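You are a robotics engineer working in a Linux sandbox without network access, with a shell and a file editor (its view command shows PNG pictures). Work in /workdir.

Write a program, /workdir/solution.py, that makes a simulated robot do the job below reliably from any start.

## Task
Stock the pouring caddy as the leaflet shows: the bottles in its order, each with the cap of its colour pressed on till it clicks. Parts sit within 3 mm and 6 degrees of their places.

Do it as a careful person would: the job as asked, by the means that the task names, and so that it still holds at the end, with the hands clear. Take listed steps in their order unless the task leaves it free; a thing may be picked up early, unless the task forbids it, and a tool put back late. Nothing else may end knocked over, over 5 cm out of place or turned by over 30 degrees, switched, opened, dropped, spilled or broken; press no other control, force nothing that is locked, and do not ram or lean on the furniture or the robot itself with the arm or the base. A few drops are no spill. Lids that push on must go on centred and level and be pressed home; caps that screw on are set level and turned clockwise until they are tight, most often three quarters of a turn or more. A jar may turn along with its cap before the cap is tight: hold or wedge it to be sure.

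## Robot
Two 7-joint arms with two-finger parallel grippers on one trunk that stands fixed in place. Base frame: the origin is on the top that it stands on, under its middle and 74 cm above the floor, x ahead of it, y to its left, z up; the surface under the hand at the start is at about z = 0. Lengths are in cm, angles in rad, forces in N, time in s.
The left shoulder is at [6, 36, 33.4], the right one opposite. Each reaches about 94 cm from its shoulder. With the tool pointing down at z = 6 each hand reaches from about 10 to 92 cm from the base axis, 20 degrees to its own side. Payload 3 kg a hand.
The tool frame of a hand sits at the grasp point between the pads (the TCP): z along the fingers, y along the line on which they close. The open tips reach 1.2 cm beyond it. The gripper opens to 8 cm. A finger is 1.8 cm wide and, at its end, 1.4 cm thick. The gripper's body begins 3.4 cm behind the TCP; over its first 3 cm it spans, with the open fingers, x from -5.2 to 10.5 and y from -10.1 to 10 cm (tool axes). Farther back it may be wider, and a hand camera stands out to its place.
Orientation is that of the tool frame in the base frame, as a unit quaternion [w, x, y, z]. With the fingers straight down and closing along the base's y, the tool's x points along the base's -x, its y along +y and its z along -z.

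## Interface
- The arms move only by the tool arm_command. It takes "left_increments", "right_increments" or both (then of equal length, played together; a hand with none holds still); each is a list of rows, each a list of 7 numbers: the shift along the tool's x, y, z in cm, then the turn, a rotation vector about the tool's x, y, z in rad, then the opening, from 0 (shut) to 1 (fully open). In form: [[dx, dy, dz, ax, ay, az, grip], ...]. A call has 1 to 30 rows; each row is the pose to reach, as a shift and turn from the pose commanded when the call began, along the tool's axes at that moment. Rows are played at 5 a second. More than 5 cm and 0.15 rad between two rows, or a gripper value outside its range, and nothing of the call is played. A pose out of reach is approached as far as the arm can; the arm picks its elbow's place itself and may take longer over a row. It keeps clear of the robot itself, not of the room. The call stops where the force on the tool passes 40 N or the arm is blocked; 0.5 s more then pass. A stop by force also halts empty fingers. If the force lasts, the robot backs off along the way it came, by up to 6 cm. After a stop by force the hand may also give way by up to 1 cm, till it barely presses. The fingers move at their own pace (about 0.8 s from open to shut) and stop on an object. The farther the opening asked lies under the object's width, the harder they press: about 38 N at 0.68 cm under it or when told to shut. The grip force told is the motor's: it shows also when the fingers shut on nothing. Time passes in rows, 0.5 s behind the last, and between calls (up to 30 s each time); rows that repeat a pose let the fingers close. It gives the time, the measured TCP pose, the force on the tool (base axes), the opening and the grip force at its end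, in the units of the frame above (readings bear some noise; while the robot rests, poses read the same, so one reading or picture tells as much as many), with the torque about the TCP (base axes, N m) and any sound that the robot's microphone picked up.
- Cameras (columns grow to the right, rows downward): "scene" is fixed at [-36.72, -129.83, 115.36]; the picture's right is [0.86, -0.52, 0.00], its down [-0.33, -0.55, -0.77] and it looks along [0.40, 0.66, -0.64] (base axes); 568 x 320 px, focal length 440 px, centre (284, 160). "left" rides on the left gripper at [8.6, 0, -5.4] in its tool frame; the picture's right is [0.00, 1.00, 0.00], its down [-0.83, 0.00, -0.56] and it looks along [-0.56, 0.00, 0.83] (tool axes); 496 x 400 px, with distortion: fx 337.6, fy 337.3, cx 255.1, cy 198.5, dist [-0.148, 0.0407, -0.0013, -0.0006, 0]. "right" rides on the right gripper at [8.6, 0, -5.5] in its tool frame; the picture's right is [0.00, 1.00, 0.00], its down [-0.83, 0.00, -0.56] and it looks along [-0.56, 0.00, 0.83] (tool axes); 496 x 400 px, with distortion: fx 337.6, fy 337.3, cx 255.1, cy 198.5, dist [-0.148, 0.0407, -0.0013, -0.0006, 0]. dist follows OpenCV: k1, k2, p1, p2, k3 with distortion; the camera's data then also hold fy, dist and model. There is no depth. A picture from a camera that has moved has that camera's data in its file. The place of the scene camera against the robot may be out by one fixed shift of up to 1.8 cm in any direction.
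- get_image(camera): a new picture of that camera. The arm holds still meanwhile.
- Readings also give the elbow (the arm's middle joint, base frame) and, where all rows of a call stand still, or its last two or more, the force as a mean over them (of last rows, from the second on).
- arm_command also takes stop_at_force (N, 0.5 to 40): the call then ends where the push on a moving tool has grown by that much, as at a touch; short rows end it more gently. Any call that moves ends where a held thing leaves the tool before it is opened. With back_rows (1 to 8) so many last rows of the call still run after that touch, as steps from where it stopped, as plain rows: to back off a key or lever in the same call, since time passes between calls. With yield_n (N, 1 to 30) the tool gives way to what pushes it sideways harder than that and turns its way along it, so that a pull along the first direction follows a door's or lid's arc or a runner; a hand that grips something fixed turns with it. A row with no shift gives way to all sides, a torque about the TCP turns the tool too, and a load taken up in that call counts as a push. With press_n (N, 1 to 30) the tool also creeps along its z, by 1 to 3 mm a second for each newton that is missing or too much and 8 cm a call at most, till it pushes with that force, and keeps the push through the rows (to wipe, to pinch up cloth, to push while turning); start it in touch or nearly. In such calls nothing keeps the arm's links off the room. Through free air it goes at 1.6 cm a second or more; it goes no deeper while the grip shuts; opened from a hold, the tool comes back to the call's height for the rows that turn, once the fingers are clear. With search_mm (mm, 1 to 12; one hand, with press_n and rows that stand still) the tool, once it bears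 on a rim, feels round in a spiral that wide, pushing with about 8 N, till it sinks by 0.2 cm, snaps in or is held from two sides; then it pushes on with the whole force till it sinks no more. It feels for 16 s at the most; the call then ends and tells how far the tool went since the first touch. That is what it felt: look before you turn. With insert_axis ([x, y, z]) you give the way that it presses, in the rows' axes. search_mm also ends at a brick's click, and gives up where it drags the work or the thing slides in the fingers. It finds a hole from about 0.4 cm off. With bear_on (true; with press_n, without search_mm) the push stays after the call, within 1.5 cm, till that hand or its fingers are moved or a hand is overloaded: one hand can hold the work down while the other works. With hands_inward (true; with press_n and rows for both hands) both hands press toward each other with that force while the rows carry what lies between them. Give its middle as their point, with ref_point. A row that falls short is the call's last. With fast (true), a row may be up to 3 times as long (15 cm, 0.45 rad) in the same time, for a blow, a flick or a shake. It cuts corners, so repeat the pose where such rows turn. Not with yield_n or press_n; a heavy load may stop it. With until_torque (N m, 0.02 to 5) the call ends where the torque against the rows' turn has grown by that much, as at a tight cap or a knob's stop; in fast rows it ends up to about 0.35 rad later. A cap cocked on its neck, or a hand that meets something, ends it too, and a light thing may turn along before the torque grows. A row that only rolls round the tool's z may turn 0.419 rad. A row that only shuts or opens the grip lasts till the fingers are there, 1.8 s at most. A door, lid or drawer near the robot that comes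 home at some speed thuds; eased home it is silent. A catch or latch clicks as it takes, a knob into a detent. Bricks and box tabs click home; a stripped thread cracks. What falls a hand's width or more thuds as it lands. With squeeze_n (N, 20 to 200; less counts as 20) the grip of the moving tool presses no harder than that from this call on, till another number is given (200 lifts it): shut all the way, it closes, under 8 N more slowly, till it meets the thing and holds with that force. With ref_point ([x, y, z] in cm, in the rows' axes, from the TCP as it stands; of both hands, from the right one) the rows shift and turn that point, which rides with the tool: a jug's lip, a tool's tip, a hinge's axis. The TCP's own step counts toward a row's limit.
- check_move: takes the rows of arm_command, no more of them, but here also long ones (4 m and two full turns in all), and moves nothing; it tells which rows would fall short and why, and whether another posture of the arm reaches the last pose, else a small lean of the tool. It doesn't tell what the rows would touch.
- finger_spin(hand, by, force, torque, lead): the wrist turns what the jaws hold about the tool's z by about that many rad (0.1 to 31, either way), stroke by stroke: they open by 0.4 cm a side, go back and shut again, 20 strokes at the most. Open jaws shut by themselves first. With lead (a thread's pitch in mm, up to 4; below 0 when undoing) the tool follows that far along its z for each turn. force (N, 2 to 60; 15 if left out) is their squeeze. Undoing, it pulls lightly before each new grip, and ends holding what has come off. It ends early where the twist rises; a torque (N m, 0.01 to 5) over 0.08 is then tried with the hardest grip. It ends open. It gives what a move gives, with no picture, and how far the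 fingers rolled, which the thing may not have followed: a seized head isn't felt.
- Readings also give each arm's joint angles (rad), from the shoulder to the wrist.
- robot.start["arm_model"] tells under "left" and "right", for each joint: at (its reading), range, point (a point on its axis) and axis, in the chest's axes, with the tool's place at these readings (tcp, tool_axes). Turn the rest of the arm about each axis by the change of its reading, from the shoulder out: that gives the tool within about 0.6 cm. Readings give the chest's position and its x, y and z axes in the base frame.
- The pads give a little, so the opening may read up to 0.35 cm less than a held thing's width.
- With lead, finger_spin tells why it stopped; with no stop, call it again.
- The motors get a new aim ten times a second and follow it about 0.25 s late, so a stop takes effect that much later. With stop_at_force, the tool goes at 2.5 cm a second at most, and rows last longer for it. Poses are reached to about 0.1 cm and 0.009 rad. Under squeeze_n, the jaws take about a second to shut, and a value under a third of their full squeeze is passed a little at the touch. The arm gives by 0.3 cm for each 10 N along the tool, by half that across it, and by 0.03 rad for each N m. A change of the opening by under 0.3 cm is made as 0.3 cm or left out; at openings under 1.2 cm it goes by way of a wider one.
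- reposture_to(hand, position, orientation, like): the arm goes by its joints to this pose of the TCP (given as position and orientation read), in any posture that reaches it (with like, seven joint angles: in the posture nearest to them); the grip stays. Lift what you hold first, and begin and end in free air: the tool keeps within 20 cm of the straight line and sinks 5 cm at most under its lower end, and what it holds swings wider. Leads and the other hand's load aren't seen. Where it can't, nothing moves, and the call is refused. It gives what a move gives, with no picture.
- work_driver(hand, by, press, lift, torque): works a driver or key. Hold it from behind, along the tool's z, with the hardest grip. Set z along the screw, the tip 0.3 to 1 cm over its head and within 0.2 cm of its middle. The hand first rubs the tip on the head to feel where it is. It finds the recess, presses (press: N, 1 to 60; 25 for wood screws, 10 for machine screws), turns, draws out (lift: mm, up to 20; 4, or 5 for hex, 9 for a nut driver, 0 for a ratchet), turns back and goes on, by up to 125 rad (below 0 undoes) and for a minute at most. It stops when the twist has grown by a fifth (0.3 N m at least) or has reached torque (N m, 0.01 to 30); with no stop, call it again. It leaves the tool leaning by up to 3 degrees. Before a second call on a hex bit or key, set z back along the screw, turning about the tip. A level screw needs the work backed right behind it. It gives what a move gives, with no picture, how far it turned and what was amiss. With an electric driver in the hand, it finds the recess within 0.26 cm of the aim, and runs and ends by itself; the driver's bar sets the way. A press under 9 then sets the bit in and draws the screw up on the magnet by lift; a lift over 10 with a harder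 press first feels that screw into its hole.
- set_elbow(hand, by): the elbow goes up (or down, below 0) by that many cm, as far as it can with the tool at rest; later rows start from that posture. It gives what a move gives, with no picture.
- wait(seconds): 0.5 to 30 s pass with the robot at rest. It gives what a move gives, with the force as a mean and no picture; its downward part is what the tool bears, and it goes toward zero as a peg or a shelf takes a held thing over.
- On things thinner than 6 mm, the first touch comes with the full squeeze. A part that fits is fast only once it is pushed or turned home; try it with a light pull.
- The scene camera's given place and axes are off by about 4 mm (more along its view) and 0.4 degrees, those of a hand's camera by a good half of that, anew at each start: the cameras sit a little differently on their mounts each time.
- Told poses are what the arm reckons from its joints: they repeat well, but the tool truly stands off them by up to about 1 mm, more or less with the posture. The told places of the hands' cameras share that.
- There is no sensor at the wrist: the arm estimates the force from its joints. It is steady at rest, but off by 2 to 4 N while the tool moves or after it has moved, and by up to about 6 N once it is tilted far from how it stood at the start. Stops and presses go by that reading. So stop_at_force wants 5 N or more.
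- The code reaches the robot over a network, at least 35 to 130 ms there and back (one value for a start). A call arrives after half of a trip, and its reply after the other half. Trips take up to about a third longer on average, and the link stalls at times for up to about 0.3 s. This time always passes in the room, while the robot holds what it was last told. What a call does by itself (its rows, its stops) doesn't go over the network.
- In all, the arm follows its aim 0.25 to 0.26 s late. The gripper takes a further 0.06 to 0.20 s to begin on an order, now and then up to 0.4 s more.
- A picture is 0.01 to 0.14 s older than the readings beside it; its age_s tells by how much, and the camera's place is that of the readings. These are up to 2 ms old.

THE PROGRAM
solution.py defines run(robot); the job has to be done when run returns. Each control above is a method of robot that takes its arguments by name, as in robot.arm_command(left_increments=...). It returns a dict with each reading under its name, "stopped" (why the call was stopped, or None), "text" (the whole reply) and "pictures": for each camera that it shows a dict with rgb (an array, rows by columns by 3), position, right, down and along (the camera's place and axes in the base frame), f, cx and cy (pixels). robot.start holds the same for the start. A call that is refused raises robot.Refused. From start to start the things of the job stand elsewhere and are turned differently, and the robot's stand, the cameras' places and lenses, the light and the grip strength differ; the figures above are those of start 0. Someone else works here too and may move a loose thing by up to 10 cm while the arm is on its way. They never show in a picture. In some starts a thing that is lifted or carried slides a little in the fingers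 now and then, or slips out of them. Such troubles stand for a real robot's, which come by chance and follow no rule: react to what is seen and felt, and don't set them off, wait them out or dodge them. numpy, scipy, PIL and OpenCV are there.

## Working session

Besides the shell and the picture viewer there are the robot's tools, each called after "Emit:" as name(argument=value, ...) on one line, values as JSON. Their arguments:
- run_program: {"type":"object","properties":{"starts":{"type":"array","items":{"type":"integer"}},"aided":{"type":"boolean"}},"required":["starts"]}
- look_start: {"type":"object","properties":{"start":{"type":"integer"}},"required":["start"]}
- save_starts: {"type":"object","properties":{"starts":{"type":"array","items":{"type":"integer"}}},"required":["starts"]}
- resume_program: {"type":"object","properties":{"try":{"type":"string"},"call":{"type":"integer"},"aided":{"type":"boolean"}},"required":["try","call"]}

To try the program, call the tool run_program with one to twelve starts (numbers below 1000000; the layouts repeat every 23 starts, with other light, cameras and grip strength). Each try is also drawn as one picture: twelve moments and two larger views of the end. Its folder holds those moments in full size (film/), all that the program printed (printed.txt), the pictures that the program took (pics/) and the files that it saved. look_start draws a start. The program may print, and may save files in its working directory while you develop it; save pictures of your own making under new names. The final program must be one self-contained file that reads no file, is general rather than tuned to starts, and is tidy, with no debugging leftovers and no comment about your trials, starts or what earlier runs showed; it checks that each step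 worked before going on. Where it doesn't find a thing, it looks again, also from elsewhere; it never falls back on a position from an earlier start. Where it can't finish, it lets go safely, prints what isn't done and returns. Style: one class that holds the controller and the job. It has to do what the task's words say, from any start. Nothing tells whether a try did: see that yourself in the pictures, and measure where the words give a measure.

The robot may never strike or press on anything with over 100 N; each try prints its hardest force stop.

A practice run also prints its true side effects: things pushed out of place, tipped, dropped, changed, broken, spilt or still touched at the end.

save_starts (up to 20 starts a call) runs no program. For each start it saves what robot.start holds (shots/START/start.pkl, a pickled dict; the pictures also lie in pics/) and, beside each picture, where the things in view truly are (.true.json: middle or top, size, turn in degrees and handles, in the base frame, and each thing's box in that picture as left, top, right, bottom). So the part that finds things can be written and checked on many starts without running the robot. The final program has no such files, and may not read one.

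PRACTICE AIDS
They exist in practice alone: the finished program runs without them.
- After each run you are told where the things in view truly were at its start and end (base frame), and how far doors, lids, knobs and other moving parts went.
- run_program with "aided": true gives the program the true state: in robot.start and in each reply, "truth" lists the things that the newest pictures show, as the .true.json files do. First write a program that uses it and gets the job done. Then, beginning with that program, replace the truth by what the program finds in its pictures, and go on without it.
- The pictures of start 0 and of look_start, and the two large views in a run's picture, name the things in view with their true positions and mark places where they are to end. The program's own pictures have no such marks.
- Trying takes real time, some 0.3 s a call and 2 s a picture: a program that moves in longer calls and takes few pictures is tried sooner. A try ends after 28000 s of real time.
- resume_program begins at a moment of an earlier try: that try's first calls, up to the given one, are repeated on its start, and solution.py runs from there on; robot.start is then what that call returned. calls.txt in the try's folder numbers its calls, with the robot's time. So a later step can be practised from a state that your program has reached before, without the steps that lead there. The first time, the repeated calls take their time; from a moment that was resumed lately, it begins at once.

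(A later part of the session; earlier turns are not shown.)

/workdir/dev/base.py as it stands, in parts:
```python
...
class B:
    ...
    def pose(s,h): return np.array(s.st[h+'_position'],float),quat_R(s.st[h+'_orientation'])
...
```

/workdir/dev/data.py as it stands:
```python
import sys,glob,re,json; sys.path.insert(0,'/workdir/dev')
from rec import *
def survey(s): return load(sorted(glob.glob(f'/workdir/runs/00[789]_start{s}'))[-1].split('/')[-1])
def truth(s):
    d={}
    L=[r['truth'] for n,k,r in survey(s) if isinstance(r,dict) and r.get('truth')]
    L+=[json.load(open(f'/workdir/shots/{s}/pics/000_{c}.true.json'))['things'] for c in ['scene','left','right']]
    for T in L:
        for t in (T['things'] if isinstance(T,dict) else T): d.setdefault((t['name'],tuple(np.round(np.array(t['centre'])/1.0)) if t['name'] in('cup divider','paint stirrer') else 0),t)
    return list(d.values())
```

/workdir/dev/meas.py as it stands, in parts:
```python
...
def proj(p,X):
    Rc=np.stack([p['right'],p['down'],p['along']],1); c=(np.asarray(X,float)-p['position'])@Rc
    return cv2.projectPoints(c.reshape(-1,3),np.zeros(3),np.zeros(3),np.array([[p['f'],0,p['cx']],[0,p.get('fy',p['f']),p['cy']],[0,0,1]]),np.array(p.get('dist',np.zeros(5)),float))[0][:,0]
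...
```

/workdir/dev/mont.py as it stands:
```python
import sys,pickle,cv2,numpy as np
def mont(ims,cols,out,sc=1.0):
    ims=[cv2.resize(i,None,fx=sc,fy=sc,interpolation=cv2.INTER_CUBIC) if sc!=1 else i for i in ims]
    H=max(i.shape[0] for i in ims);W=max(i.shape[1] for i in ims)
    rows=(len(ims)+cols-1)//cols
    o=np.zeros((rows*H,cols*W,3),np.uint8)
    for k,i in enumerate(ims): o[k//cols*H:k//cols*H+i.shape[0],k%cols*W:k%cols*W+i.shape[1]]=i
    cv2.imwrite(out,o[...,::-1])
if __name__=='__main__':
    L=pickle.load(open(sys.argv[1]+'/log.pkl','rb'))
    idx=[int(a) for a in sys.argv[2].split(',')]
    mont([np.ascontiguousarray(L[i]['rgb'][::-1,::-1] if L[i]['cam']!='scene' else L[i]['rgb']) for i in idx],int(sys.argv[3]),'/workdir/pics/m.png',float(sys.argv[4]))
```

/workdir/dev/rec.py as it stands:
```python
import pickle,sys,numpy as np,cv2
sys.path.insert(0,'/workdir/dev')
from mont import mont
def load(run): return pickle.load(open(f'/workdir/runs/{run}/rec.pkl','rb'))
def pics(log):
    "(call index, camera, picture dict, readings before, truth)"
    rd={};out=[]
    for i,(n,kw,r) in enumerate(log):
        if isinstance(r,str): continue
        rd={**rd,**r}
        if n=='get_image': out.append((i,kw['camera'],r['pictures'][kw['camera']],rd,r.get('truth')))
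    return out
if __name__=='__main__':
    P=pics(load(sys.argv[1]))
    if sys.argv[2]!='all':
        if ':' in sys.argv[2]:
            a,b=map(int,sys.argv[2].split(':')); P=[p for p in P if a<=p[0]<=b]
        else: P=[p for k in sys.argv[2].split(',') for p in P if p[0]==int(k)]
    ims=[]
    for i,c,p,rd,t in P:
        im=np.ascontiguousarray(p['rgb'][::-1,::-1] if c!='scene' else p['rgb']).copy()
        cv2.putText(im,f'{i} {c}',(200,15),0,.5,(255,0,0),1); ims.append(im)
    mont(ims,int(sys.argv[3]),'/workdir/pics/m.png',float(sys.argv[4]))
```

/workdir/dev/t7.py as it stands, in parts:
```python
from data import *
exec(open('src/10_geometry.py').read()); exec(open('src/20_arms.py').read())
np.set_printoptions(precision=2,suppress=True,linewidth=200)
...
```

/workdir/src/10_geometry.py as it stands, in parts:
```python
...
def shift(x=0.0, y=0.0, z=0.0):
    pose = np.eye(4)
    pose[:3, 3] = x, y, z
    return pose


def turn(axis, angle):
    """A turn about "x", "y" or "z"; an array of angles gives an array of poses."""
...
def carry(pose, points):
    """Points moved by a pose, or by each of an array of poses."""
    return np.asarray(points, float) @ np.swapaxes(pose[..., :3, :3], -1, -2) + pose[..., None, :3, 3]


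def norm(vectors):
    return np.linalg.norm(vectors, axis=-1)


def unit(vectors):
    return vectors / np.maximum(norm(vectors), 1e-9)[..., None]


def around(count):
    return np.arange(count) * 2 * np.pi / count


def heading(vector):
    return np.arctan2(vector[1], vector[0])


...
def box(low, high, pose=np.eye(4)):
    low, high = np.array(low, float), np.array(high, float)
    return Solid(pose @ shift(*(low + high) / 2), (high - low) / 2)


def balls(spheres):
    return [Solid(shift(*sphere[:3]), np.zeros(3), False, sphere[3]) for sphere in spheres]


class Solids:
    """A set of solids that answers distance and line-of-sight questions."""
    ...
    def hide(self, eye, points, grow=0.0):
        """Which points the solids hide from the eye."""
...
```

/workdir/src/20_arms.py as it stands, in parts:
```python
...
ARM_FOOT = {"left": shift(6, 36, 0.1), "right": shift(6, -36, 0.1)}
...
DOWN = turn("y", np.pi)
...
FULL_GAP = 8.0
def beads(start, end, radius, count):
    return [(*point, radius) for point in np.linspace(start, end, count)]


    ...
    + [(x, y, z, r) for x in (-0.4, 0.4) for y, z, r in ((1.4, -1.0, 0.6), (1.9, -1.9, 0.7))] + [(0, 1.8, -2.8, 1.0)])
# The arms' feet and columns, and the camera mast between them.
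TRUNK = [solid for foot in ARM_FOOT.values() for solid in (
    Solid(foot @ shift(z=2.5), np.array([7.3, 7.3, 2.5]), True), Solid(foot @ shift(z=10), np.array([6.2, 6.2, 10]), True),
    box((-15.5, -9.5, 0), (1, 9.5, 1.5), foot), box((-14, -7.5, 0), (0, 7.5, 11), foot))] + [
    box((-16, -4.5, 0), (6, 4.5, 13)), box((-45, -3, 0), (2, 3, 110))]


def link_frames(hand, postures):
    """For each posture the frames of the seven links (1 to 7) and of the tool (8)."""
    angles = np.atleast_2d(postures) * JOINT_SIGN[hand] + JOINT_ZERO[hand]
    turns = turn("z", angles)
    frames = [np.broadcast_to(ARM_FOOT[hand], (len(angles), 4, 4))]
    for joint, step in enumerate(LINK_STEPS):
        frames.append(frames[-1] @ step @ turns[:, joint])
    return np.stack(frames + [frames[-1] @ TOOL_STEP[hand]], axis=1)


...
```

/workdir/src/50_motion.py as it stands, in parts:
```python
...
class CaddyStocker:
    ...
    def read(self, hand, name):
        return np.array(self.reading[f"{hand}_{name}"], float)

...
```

View /workdir/pics/m.png

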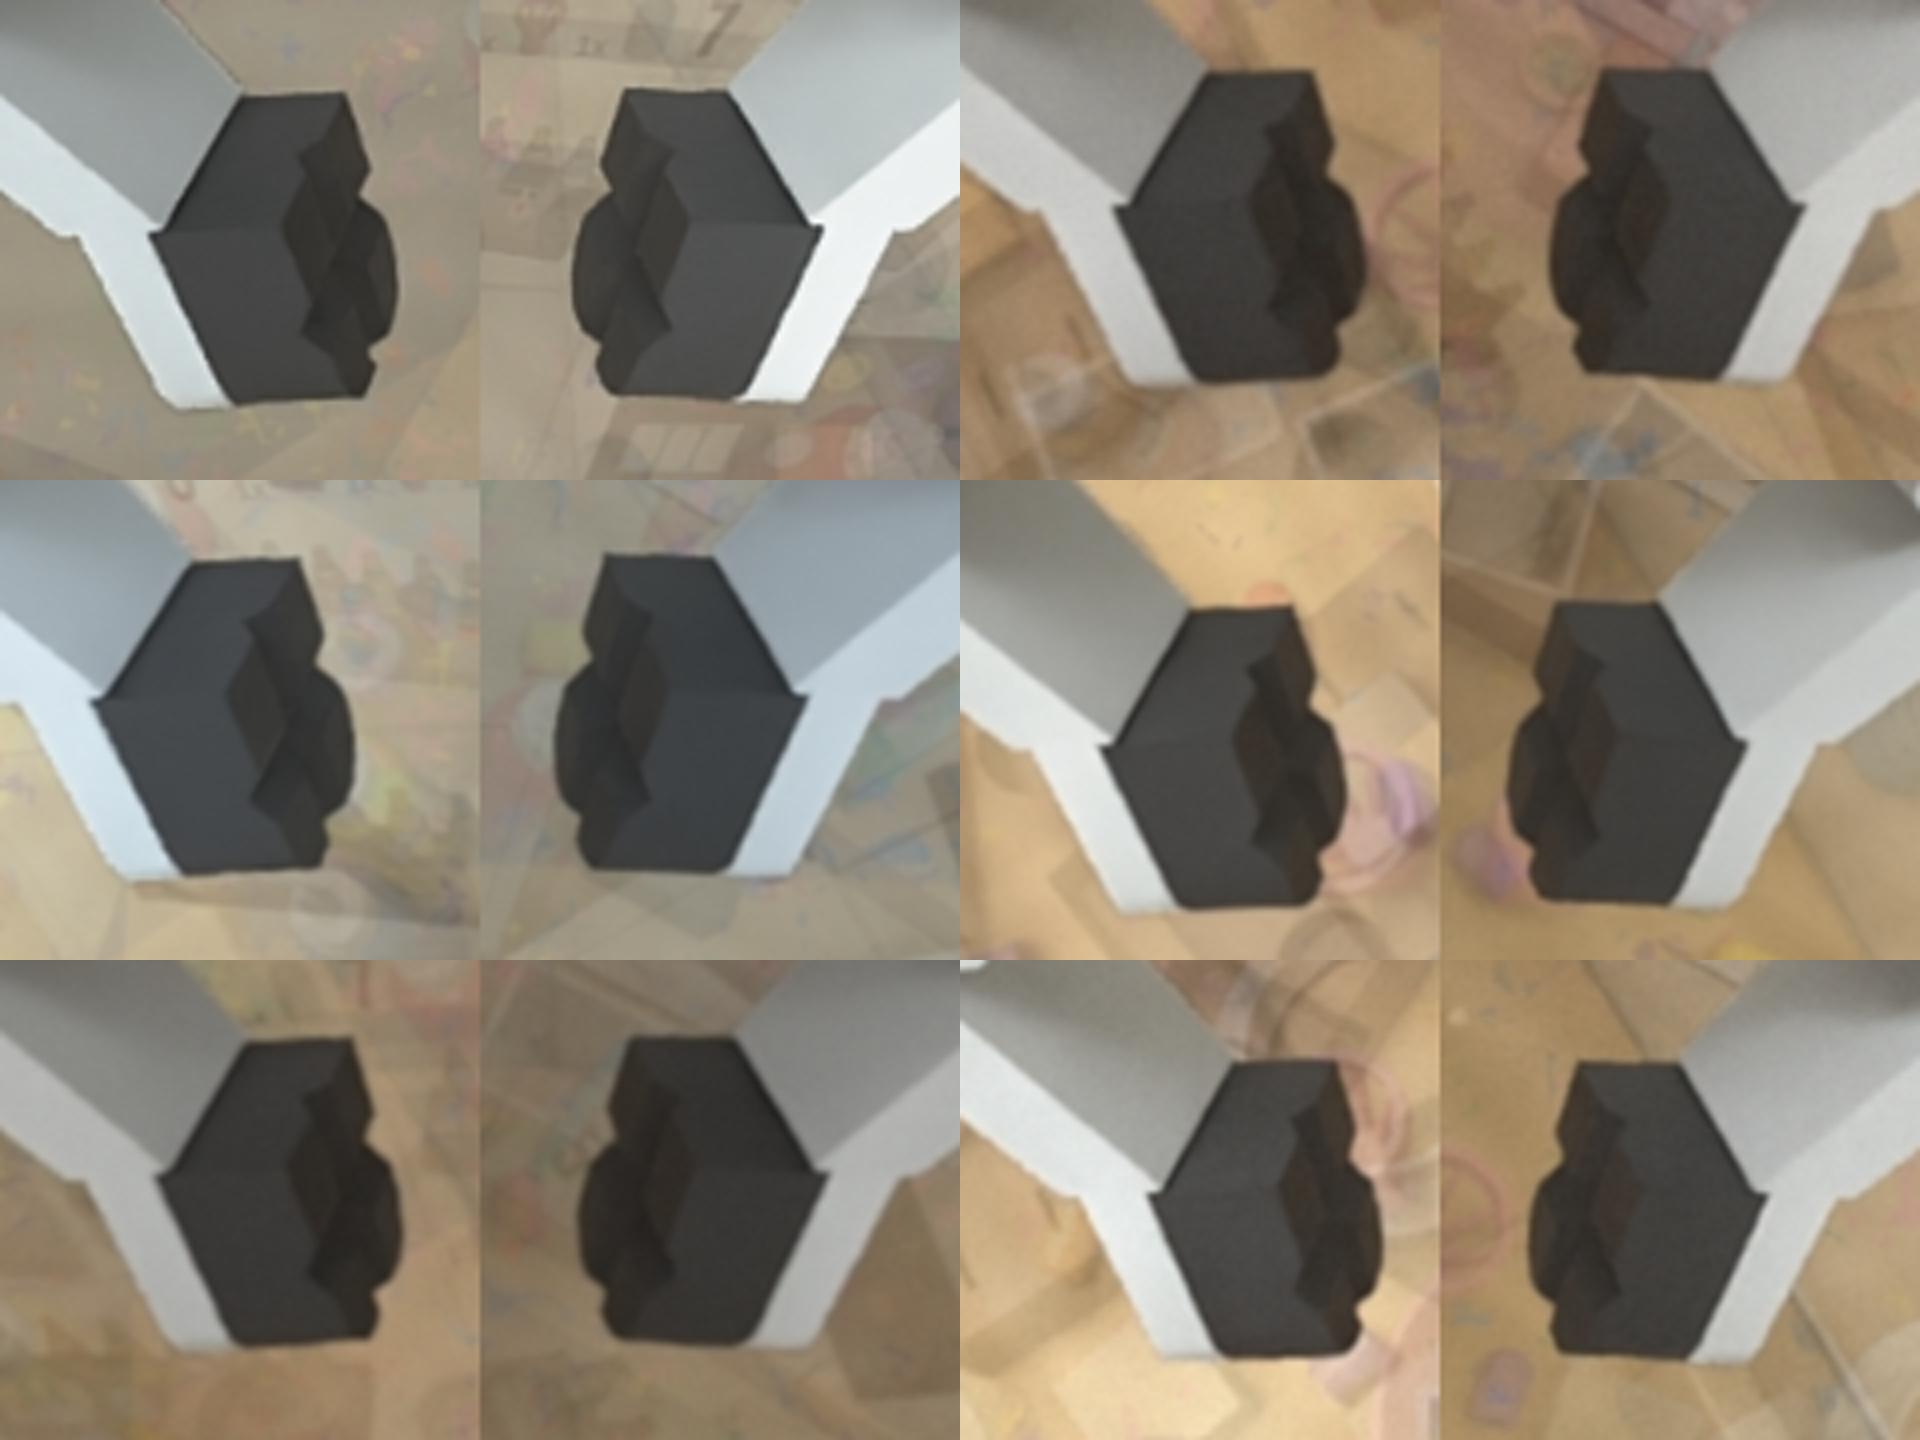

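```bash
cd /workdir && python3 - <<'E'
s=open('src/20_arms.py').read()
a=s.index("# The arms' feet and columns"); b=s.index("def link_frames")
s=s[:a]+'''# The arms' feet and columns, and the camera mast between them.
TRUNK = [solid for foot in ARM_FOOT.values() for solid in (
    drum(7.3, 0, 4, foot), drum(6.1, 0, 20, foot),
    box((-15.5, -9.5, 0), (1, 9.5, 1.5), foot), box((-14, -7.5, 0), (0, 7.5, 11), foot))] + [
    drum(4.9, 0, 8), box((-11, -2.8, 8), (7.5, 2.8, 11.2)), box((-45, -2.5, 11), (2.5, 2.5, 110))]


'''+s[b:]
open('src/20_arms.py','w').write(s)
s=open('src/10_geometry.py').read()
s=s.replace('''def balls(''','''def drum(radius, low, high, pose=np.eye(4)):
    return box((-radius, -radius, low), (radius, radius, high), pose)._replace(round=True)


def balls(''')
open('src/10_geometry.py','w').write(s)
E
cat > src/30_kit.py <<'E'
# ----------------------------------------------------------------------------------- the kit

# A convex piece of a thing's outline. Its colour gates the search for its edges ("own" is the
# thing's colour); light is +1 or -1 if it is known to be lighter or darker than what is around it.
Part = namedtuple("Part", "points colour light", defaults=("own", 0))
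# A way to hold a thing: the tool's pose in the thing's frame and the width between the pads.
Grip = namedtuple("Grip", "pose width cost")


def lathe(*profile, at=(0, 0)):
    return np.array([(at[0] + r * np.cos(a), at[1] + r * np.sin(a), z) for r, z in profile for a in around(32)])


def block(width, depth, *heights, at=(0, 0)):
    return np.array([(at[0] + i * width / 2, at[1] + j * depth / 2, z) for i in (-1, 1) for j in (-1, 1) for z in heights])


def blade(*profile):
    """A 3 mm plate in the xz plane, from half widths and heights."""
    return np.array([(i * half, j * 0.15, z) for half, z in profile for i in (-1, 1) for j in (-1, 1)])


def grips(width, *ways, cost=0.0, y=0.0):
    """Grips from (tilt in degrees toward x, TCP x, TCP z), each with the camera on either side."""
    return [Grip(shift(x, y, z) @ turn("y", np.radians(tilt)) @ DOWN @ turn("z", side), width, cost + abs(tilt) / 40)
            for tilt, x, z in ways for side in (0, np.pi)]


@dataclass(frozen=True, eq=False)
class Shape:
    """A kind of thing, in a frame that stands on the middle of its foot as it does in the caddy."""
    name: str
    parts: list
    solids: list
    spins: int = 2       # Turns about z under which it looks the same.
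    grips: list = ()
    fallen: list = ()    # Other poses in which it can rest on a table.
    entry: float = 2.1   # Height over its seat at which it starts to slide in.

    @cached_property
    def points(self):
        return np.vstack([part.points for part in self.parts])

    @cached_property
    def middle(self):
        return (self.points.min(0) + self.points.max(0)) / 2

    @cached_property
    def turns(self):
        return turn("z", around(self.spins))

    @cached_property
    def rests(self):
        """Its poses on a table, with its middle over the origin; the first is upright."""
        centred = [pose @ shift(*-self.middle) for pose in (np.eye(4), *self.fallen)]
        return [shift(z=-carry(pose, self.points)[:, 2].min()) @ pose for pose in centred]

    @cached_property
    def spheres(self):
        half = self.points.max(0) - self.middle
        radius = np.hypot(*half[:2]) if self.spins < ROUND else half[0]
        return np.array(beads((0, 0, min(radius, half[2])), (0, 0, max(2 * half[2] - radius, half[2])), radius + 0.2, 4))


ROUND = 24
ON_SIDE, ON_FACE, ON_HEAD = turn("y", -np.pi / 2), turn("x", np.pi / 2), turn("y", np.pi)
ORDER = ("green", "red", "yellow", "purple", "orange", "blue")
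DECK, FLOOR = 3.2, 1.1
WELLS = [(u, 4.2) for u in (-13.5, -8.1, -2.7, 2.7, 8.1, 13.5)]
POCKET, CUP_HOLE, STRAINER_HOLE, POST = (-11.8, -3.4), (-3.6, -3.4), (3.2, -3.4), (10.0, -3.4)
SLOTS = [(15.4, -1.6), (15.4, -5.2)]
RIBS = (-1.25, 1.25)
RACK_SLOTS = (-7.5, -2.5, 2.5, 7.5)

CADDY = Shape(
    "caddy",
    [Part(block(35.6, 15, DECK), None), Part(block(35.6, 15, 0, DECK), light=-1), Part(block(3.3, 3.3, 4.2, at=POST), None, 1),
     Part(block(7.92, 5.12, DECK, at=POCKET), None), *(Part(block(1.92, 0.42, DECK, at=at), None, -1) for at in SLOTS),
     *(Part(lathe((r, DECK), at=at), None) for at, r in [(CUP_HOLE, 1.96), (STRAINER_HOLE, 1.26)] + [(at, 1.86) for at in WELLS])],
    [box((-17.8, -7.5, 0), (17.8, 7.5, DECK)), box((-1.65, -1.65, DECK), (1.65, 1.65, 4.2), shift(*POST))], spins=1)
RACK = Shape("rack", [Part(block(20, 6, 2.3), None), Part(block(20, 6, 0, 2.3), None)], [box((-10, -3, 0), (10, 3, 2.3))], spins=1)
BOTTLE = Shape(
    "bottle",
    [Part(lathe((1.7, 0), (1.8, 0.15), (1.8, 6.0), (1.65, 6.5), (1.2, 7.0))),
     Part(lathe((1.13, 7.0), (1.13, 8.0)), "white"), Part(lathe((0.48, 8.0), (0.2, 9.8)), "white")],
    [drum(1.8, 0, 6.4), drum(1.4, 6.4, 7), drum(1.13, 7, 8), drum(0.4, 8, 9.8)], ROUND,
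    grips(2.26, (0, 0, 8.25), (20, 0, 8.45), (35, 0, 8.5)) + grips(3.6, (45, 0.3, 5.5), (60, 0.3, 4.5), (90, 0, 4), cost=1),
    [ON_SIDE])
CAP = Shape(
    "cap", [Part(lathe((0.85, 0), (0.85, 2.15), (0.65, 2.4)))], [drum(0.85, 0, 2.4)], ROUND,
    grips(1.7, (0, 0, 1.9), (45, 0.75, 1.55), (90, 0.5, 1.2), (135, 0.2, 0.9), (180, 0, 0.5)), [ON_SIDE, ON_HEAD], entry=1.8)
SPLIT_CUP = Shape(
    "split cup", [Part(block(5, 7.8, 0, 5)), Part(block(5, 7.8, 5), None, 1)],
    [box((-2.5, -3.9, 0), (2.5, 3.9, 0.25))] + [box(low, high, turn("z", side)) for side in (0, np.pi) for low, high in (
        ((2.25, -3.9, 0), (2.5, 3.9, 5)), ((-2.5, 3.65, 0), (2.5, 3.9, 5)))],
    grips=grips(0.25, (0, 0, 4.7), (20, 0, 4.9), y=3.78))
DIVIDER = Shape(
    "divider", [Part(blade((2.15, 0), (2.15, 4.9), (1.1, 6.6)))], [box((-2.15, -0.15, 0), (2.15, 0.15, 5.7)), box((-1.4, -0.15, 5.7), (1.4, 0.15, 6.6))],
    grips=grips(0.3, (0, 0, 6.3)) + grips(0.3, (12, 2.2, 5.4), (18, 2.1, 5.6), (25, 2.0, 5.8), (35, 1.7, 6.1), cost=0.5), entry=4.75)
STIRRER = Shape(
    "stirrer", [Part(blade((0.55, 0), (0.9, 0.4), (0.9, 11.1), (0.55, 11.5)), None)], [box((-0.9, -0.15, 0), (0.9, 0.15, 11.5))],
    grips=grips(0.3, (0, 0, 10.6), (20, 0, 10.6)))
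CANVAS = Shape("canvas", [Part(block(5, 5, 0, 1.8), light=-1)], [box((-2.5, -2.5, 0), (2.5, 2.5, 1.8))], 4,
               grips(5, (0, 0, 1.45), (20, 0, 1.7)), entry=1.0)
STRAINER = Shape(
    "strainer", [Part(lathe((2.4, 4.4), (2.4, 5.3))), Part(lathe((1.1, 0), (1.2, 0.2), (1.2, 2.4)))],
    [drum(1.2, 0, 2.6), drum(1.8, 2.6, 4.0), drum(2.4, 4.0, 5.3)], ROUND, grips(4.8, (0, 0, 5.1), (20, 0, 5.2), (35, 0, 5.2)))
MEASURING_CUP = Shape("measuring cup", [Part(lathe((1.9, 0), (1.9, 4.8)))], [drum(1.9, 0, 4.8)], ROUND,
                      grips(3.8, (0, 0, 4.4), (20, 0, 4.4), (35, 0, 4.4)))
PADS = Shape("pads", [Part(block(1.8, 0.9, -0.55, 1.15, at=(0, side * (FULL_GAP / 2 + 0.45))), None, -1) for side in (-1, 1)], [])


@dataclass(eq=False)
class Thing:
    shape: Shape
    colour: str
    pose: np.ndarray = None

    def __str__(self):
        return f"{self.colour} {self.shape.name}"

    @property
    def middle(self):
        return carry(self.pose, [self.shape.middle])[0]

    @property
    def solids(self):
        return [solid._replace(pose=self.pose @ solid.pose) for solid in self.shape.solids]
E
cat > dev/lib.py <<'E'
import sys,glob; sys.path.insert(0,'/workdir/dev')
from data import *
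for _f in sorted(glob.glob('/workdir/src/[0-9]*.py')): exec(compile(open(_f).read(),_f,'exec'))
np.set_printoptions(precision=2,suppress=True,linewidth=220)
KINDS={'pouring caddy':(CADDY,'brown',0),'split cup':(SPLIT_CUP,'white',90),'cup divider':(DIVIDER,'teal',90),'paint stirrer':(STIRRER,'table',0),'measuring cup':(MEASURING_CUP,'sky',0),'flower strainer':(STRAINER,'pink',0),'small black canvas':(CANVAS,'black',0)}
def true_thing(t):
    n=t['name']
    if n.endswith('paint bottle'): sh,c,a=BOTTLE,n.split()[0],0
    elif n.endswith('spout cap'): sh,c,a=CAP,n.split()[0],0
    elif n in KINDS: sh,c,a=KINDS[n]
    else: return None
    return Thing(sh,c,shift(*t['centre'])@turn('z',np.radians(t['yaw']+a))@turn('y',-np.radians(t['tilt']) if t['tilt']>20 else 0)@shift(*-sh.middle))
def true_things(s): return [t for t in map(true_thing,truth(s)) if t]
E
cat > dev/t10.py <<'E'
from lib import *
from meas import proj
rows=[]
for s in range(23):
    T=true_things(s); print(s,len(T),[c for c in ORDER if not any(t.colour==c and t.shape is CAP for t in T)],end='; ')
    S=Solids([x for t in T for x in t.solids]+TRUNK)
    cad=[t for t in T if t.shape is CADDY][0]
    for k,(i,c,p,rd,_) in enumerate(pics(survey(s))):
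        if c=='scene': continue
        rgb=cv2.GaussianBlur(p['rgb'],(0,0),0.7).astype(float)
        def samp(P,test=True):
            P=np.array(P,float); uv=proj(p,P); d=(P-p['position'])@p['along']
            ok=(uv[:,0]>3)&(uv[:,0]<492)&(uv[:,1]>3)&(uv[:,1]<396)&~((uv[:,1]>275)&(abs(uv[:,0]-255)>95))&(norm(P-p['position'])<1.45*d)
            if test: ok&=~S.hide(p['position'],P+0.25*unit(p['position']-P))
            return rgb[uv[ok,1].round().astype(int),uv[ok,0].round().astype(int)]
        rng=np.random.default_rng(k)
        tab=samp(np.c_[rng.uniform(-4,50,3000),cad.pose[1,3]+rng.uniform(-48,52,3000),np.zeros(3000)+.05])
        if len(tab)<150: continue
        ref=np.median(tab,0); add=lambda n,v:rows.extend((n,s,c,k,*x,*ref) for x in v)
        add('table',tab[:60])
        for t in T:
            e=unit((p['position']-t.middle)*(1,1,0)); a=heading(e)
            ring=lambda r,z,sp=1.2:np.array([t.pose[:3,3]+(r*np.cos(a+b),r*np.sin(a+b),z) for b in np.linspace(-sp,sp,5)])
            if t.shape is BOTTLE: add(t.colour+'_b',samp(np.r_[ring(1.6,6.6),ring(1.8,5.5,.8),ring(1.8,1.5,.8)])); add('collar',samp(ring(.7,8.05)))
            if t.shape is CAP: add(t.colour+'_c',samp(t.middle+rng.uniform(-.35,.35,(8,3))+0.9*unit(p['position']-t.middle),False))
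            if t.shape is CADDY: add('brown',samp(carry(t.pose,np.c_[rng.uniform(-17,7,40),rng.uniform(-7,7,40),np.full(40,3.2)]))); add('post',samp(carry(t.pose,block(2,2,4.2,at=POST))))
            if t.shape is CANVAS: add('black',samp(carry(t.pose,block(3,3,1.8))))
            if t.shape is STRAINER: add('pink',samp(np.r_[ring(2.2,5.3,3),ring(.5,2.5,3)],False))
            if t.shape is MEASURING_CUP: add('sky',samp(t.middle+rng.uniform(-1,1,(10,3)),False))
            if t.shape is SPLIT_CUP: add('white',samp(t.middle+rng.uniform(-1.8,1.8,(10,3)),False))
            if t.shape is DIVIDER: add('teal',samp(carry(t.pose,[(x,0,z) for x in(-.8,0,.8) for z in (5,6)]),False))
pickle.dump(rows,open('/tmp/col.pkl','wb'))
N=np.array([r[0] for r in rows]); V=np.array([r[4:] for r in rows])
f=lambda v:np.log(v+10)
D=f(V[:,:3]/V[:,3:]*(200,165,115)); F=np.c_[D[:,0]-D[:,1],D[:,2]-D[:,1],D.mean(1)]
print()
for n in sorted(set(N)): m=N==n; print(f'{n:9s}',m.sum(),np.median(V[m,:3]/V[m,3:]*(200,165,115),0).round(),np.percentile(F[m],[10,50,90],axis=0).T.ravel())
R=f(V[N=='table',3:]); print('ref',np.percentile(np.c_[R[:,0]-R[:,1],R[:,2]-R[:,1],np.exp(R.mean(1))],[0,10,50,90,100],axis=0).T)
im=np.full((900,1500,3),255,np.uint8)
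for j in np.random.permutation(len(N)):
    col=tuple(int(x) for x in np.clip(V[j,:3]/V[j,3:]*(200,165,115),0,255)[::-1])
    cv2.circle(im,(int(400+F[j,0]*280),int(330-F[j,1]*280)),1,col,-1)
    if -1.1<F[j,1]<.3: cv2.circle(im,(int(1100+F[j,0]*400),int(2100-F[j,2]*360)),1,col,-1)
cv2.imwrite('pics/m.png',im)
E
python3 dev/t10.py
```

```text
0 17 ['green', 'yellow', 'purple', 'blue']; 1 18 ['green', 'purple', 'blue']; 2 18 ['green', 'purple', 'blue']; 3 18 ['green', 'purple', 'blue']; 4 20 ['yellow']; 5 16 ['green', 'yellow', 'purple', 'orange', 'blue']; 6 18 ['green', 'purple', 'blue']; 7 17 ['green', 'yellow', 'purple', 'blue']; 8 18 ['green', 'purple', 'blue']; 9 19 ['purple', 'blue']; 10 16 ['green', 'yellow', 'purple', 'orange', 'blue']; 11 16 ['green', 'yellow', 'purple', 'orange', 'blue']; 12 17 ['green', 'yellow', 'purple', 'blue']; 13 17 ['green', 'yellow', 'purple', 'blue']; 14 19 ['purple', 'blue']; 15 16 ['green', 'yellow', 'purple', 'orange', 'blue']; 16 17 ['green', 'purple', 'blue']; 17 16 ['green', 'yellow', 'purple', 'orange', 'blue']; 18 18 ['green', 'purple', 'blue']; 19 16 ['green', 'yellow', 'purple', 'orange', 'blue']; 20 19 ['purple', 'blue']; 21 17 ['green', 'yellow', 'purple', 'blue']; 22 17 ['green', 'yellow', 'purple', 'blue']; 
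black     277 [67. 64. 61.] [ 0.02  0.04  0.06 -0.07 -0.04 -0.01  4.13  4.3   4.4 ]
blue_b    1052 [85. 94. 99.] [-0.34 -0.01  0.13 -0.21  0.    0.25  4.39  4.63  4.83]
blue_c    32 [ 93. 133. 166.] [-0.38 -0.32 -0.23  0.19  0.22  0.27  4.79  4.93  5.15]
brown     3564 [113.  90.  74.] [ 0.14  0.2   0.26 -0.23 -0.17 -0.12  4.07  4.61  4.84]
collar    1827 [224. 215. 194.] [ 0.01  0.04  0.06 -0.14 -0.1  -0.07  5.2   5.4   5.5 ]
green_b   1162 [107. 117.  66.] [-0.24 -0.02  0.12 -0.6  -0.5  -0.36  4.38  4.65  4.86]
green_c   96 [126. 163.  94.] [-0.27 -0.25 -0.22 -0.57 -0.53 -0.47  4.66  4.9   4.99]
orange_b  1041 [164. 119.  63.] [ 0.23  0.31  0.37 -0.72 -0.58 -0.38  4.48  4.78  4.99]
orange_c  467 [224. 174.  89.] [ 0.17  0.27  0.33 -0.7  -0.62 -0.5   4.89  5.09  5.2 ]
pink      627 [201. 117. 135.] [ 0.31  0.51  0.62 -0.09  0.14  0.22  4.73  5.07  5.23]
post      376 [195. 148.  98.] [ 0.24  0.27  0.29 -0.43 -0.37 -0.31  4.81  5.03  5.15]
purple_b  1050 [114.  85. 104.] [ 0.18  0.25  0.3  -0.19  0.12  0.5   4.44  4.73  4.9 ]
purple_c  32 [132. 100. 164.] [0.22 0.25 0.28 0.29 0.48 0.51 4.8  4.95 5.08]
red_b     1187 [149.  70.  52.] [ 0.29  0.61  0.98 -0.34 -0.29 -0.15  4.29  4.54  4.77]
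red_c     658 [209.  78.  70.] [ 0.68  0.91  1.04 -0.19 -0.09 -0.06  4.49  4.76  4.97]
sky       784 [101. 118. 122.] [-0.31 -0.18 -0.08 -0.04  0.06  0.14  4.25  4.81  5.18]
table     14220 [200. 165. 114.] [ 0.15  0.18  0.21 -0.39 -0.34 -0.29  4.89  5.11  5.24]
teal      625 [ 72. 112.  95.] [-0.58 -0.39 -0.17 -0.19 -0.14 -0.1   4.29  4.61  4.98]
white     706 [174. 167. 148.] [ 0.02  0.03  0.06 -0.14 -0.1  -0.07  4.77  5.15  5.37]
yellow_b  1059 [173. 141.  49.] [ 0.16  0.2   0.25 -1.33 -0.87 -0.46  4.52  4.78  4.96]
yellow_c  196 [233. 210.  67.] [ 0.01  0.11  0.17 -1.26 -1.04 -0.69  4.87  5.08  5.25]
ref [[  0.08   0.12   0.17   0.21   0.25]
 [ -0.38  -0.33  -0.29  -0.25  -0.19]
 [132.48 148.59 172.96 199.04 219.71]]
```

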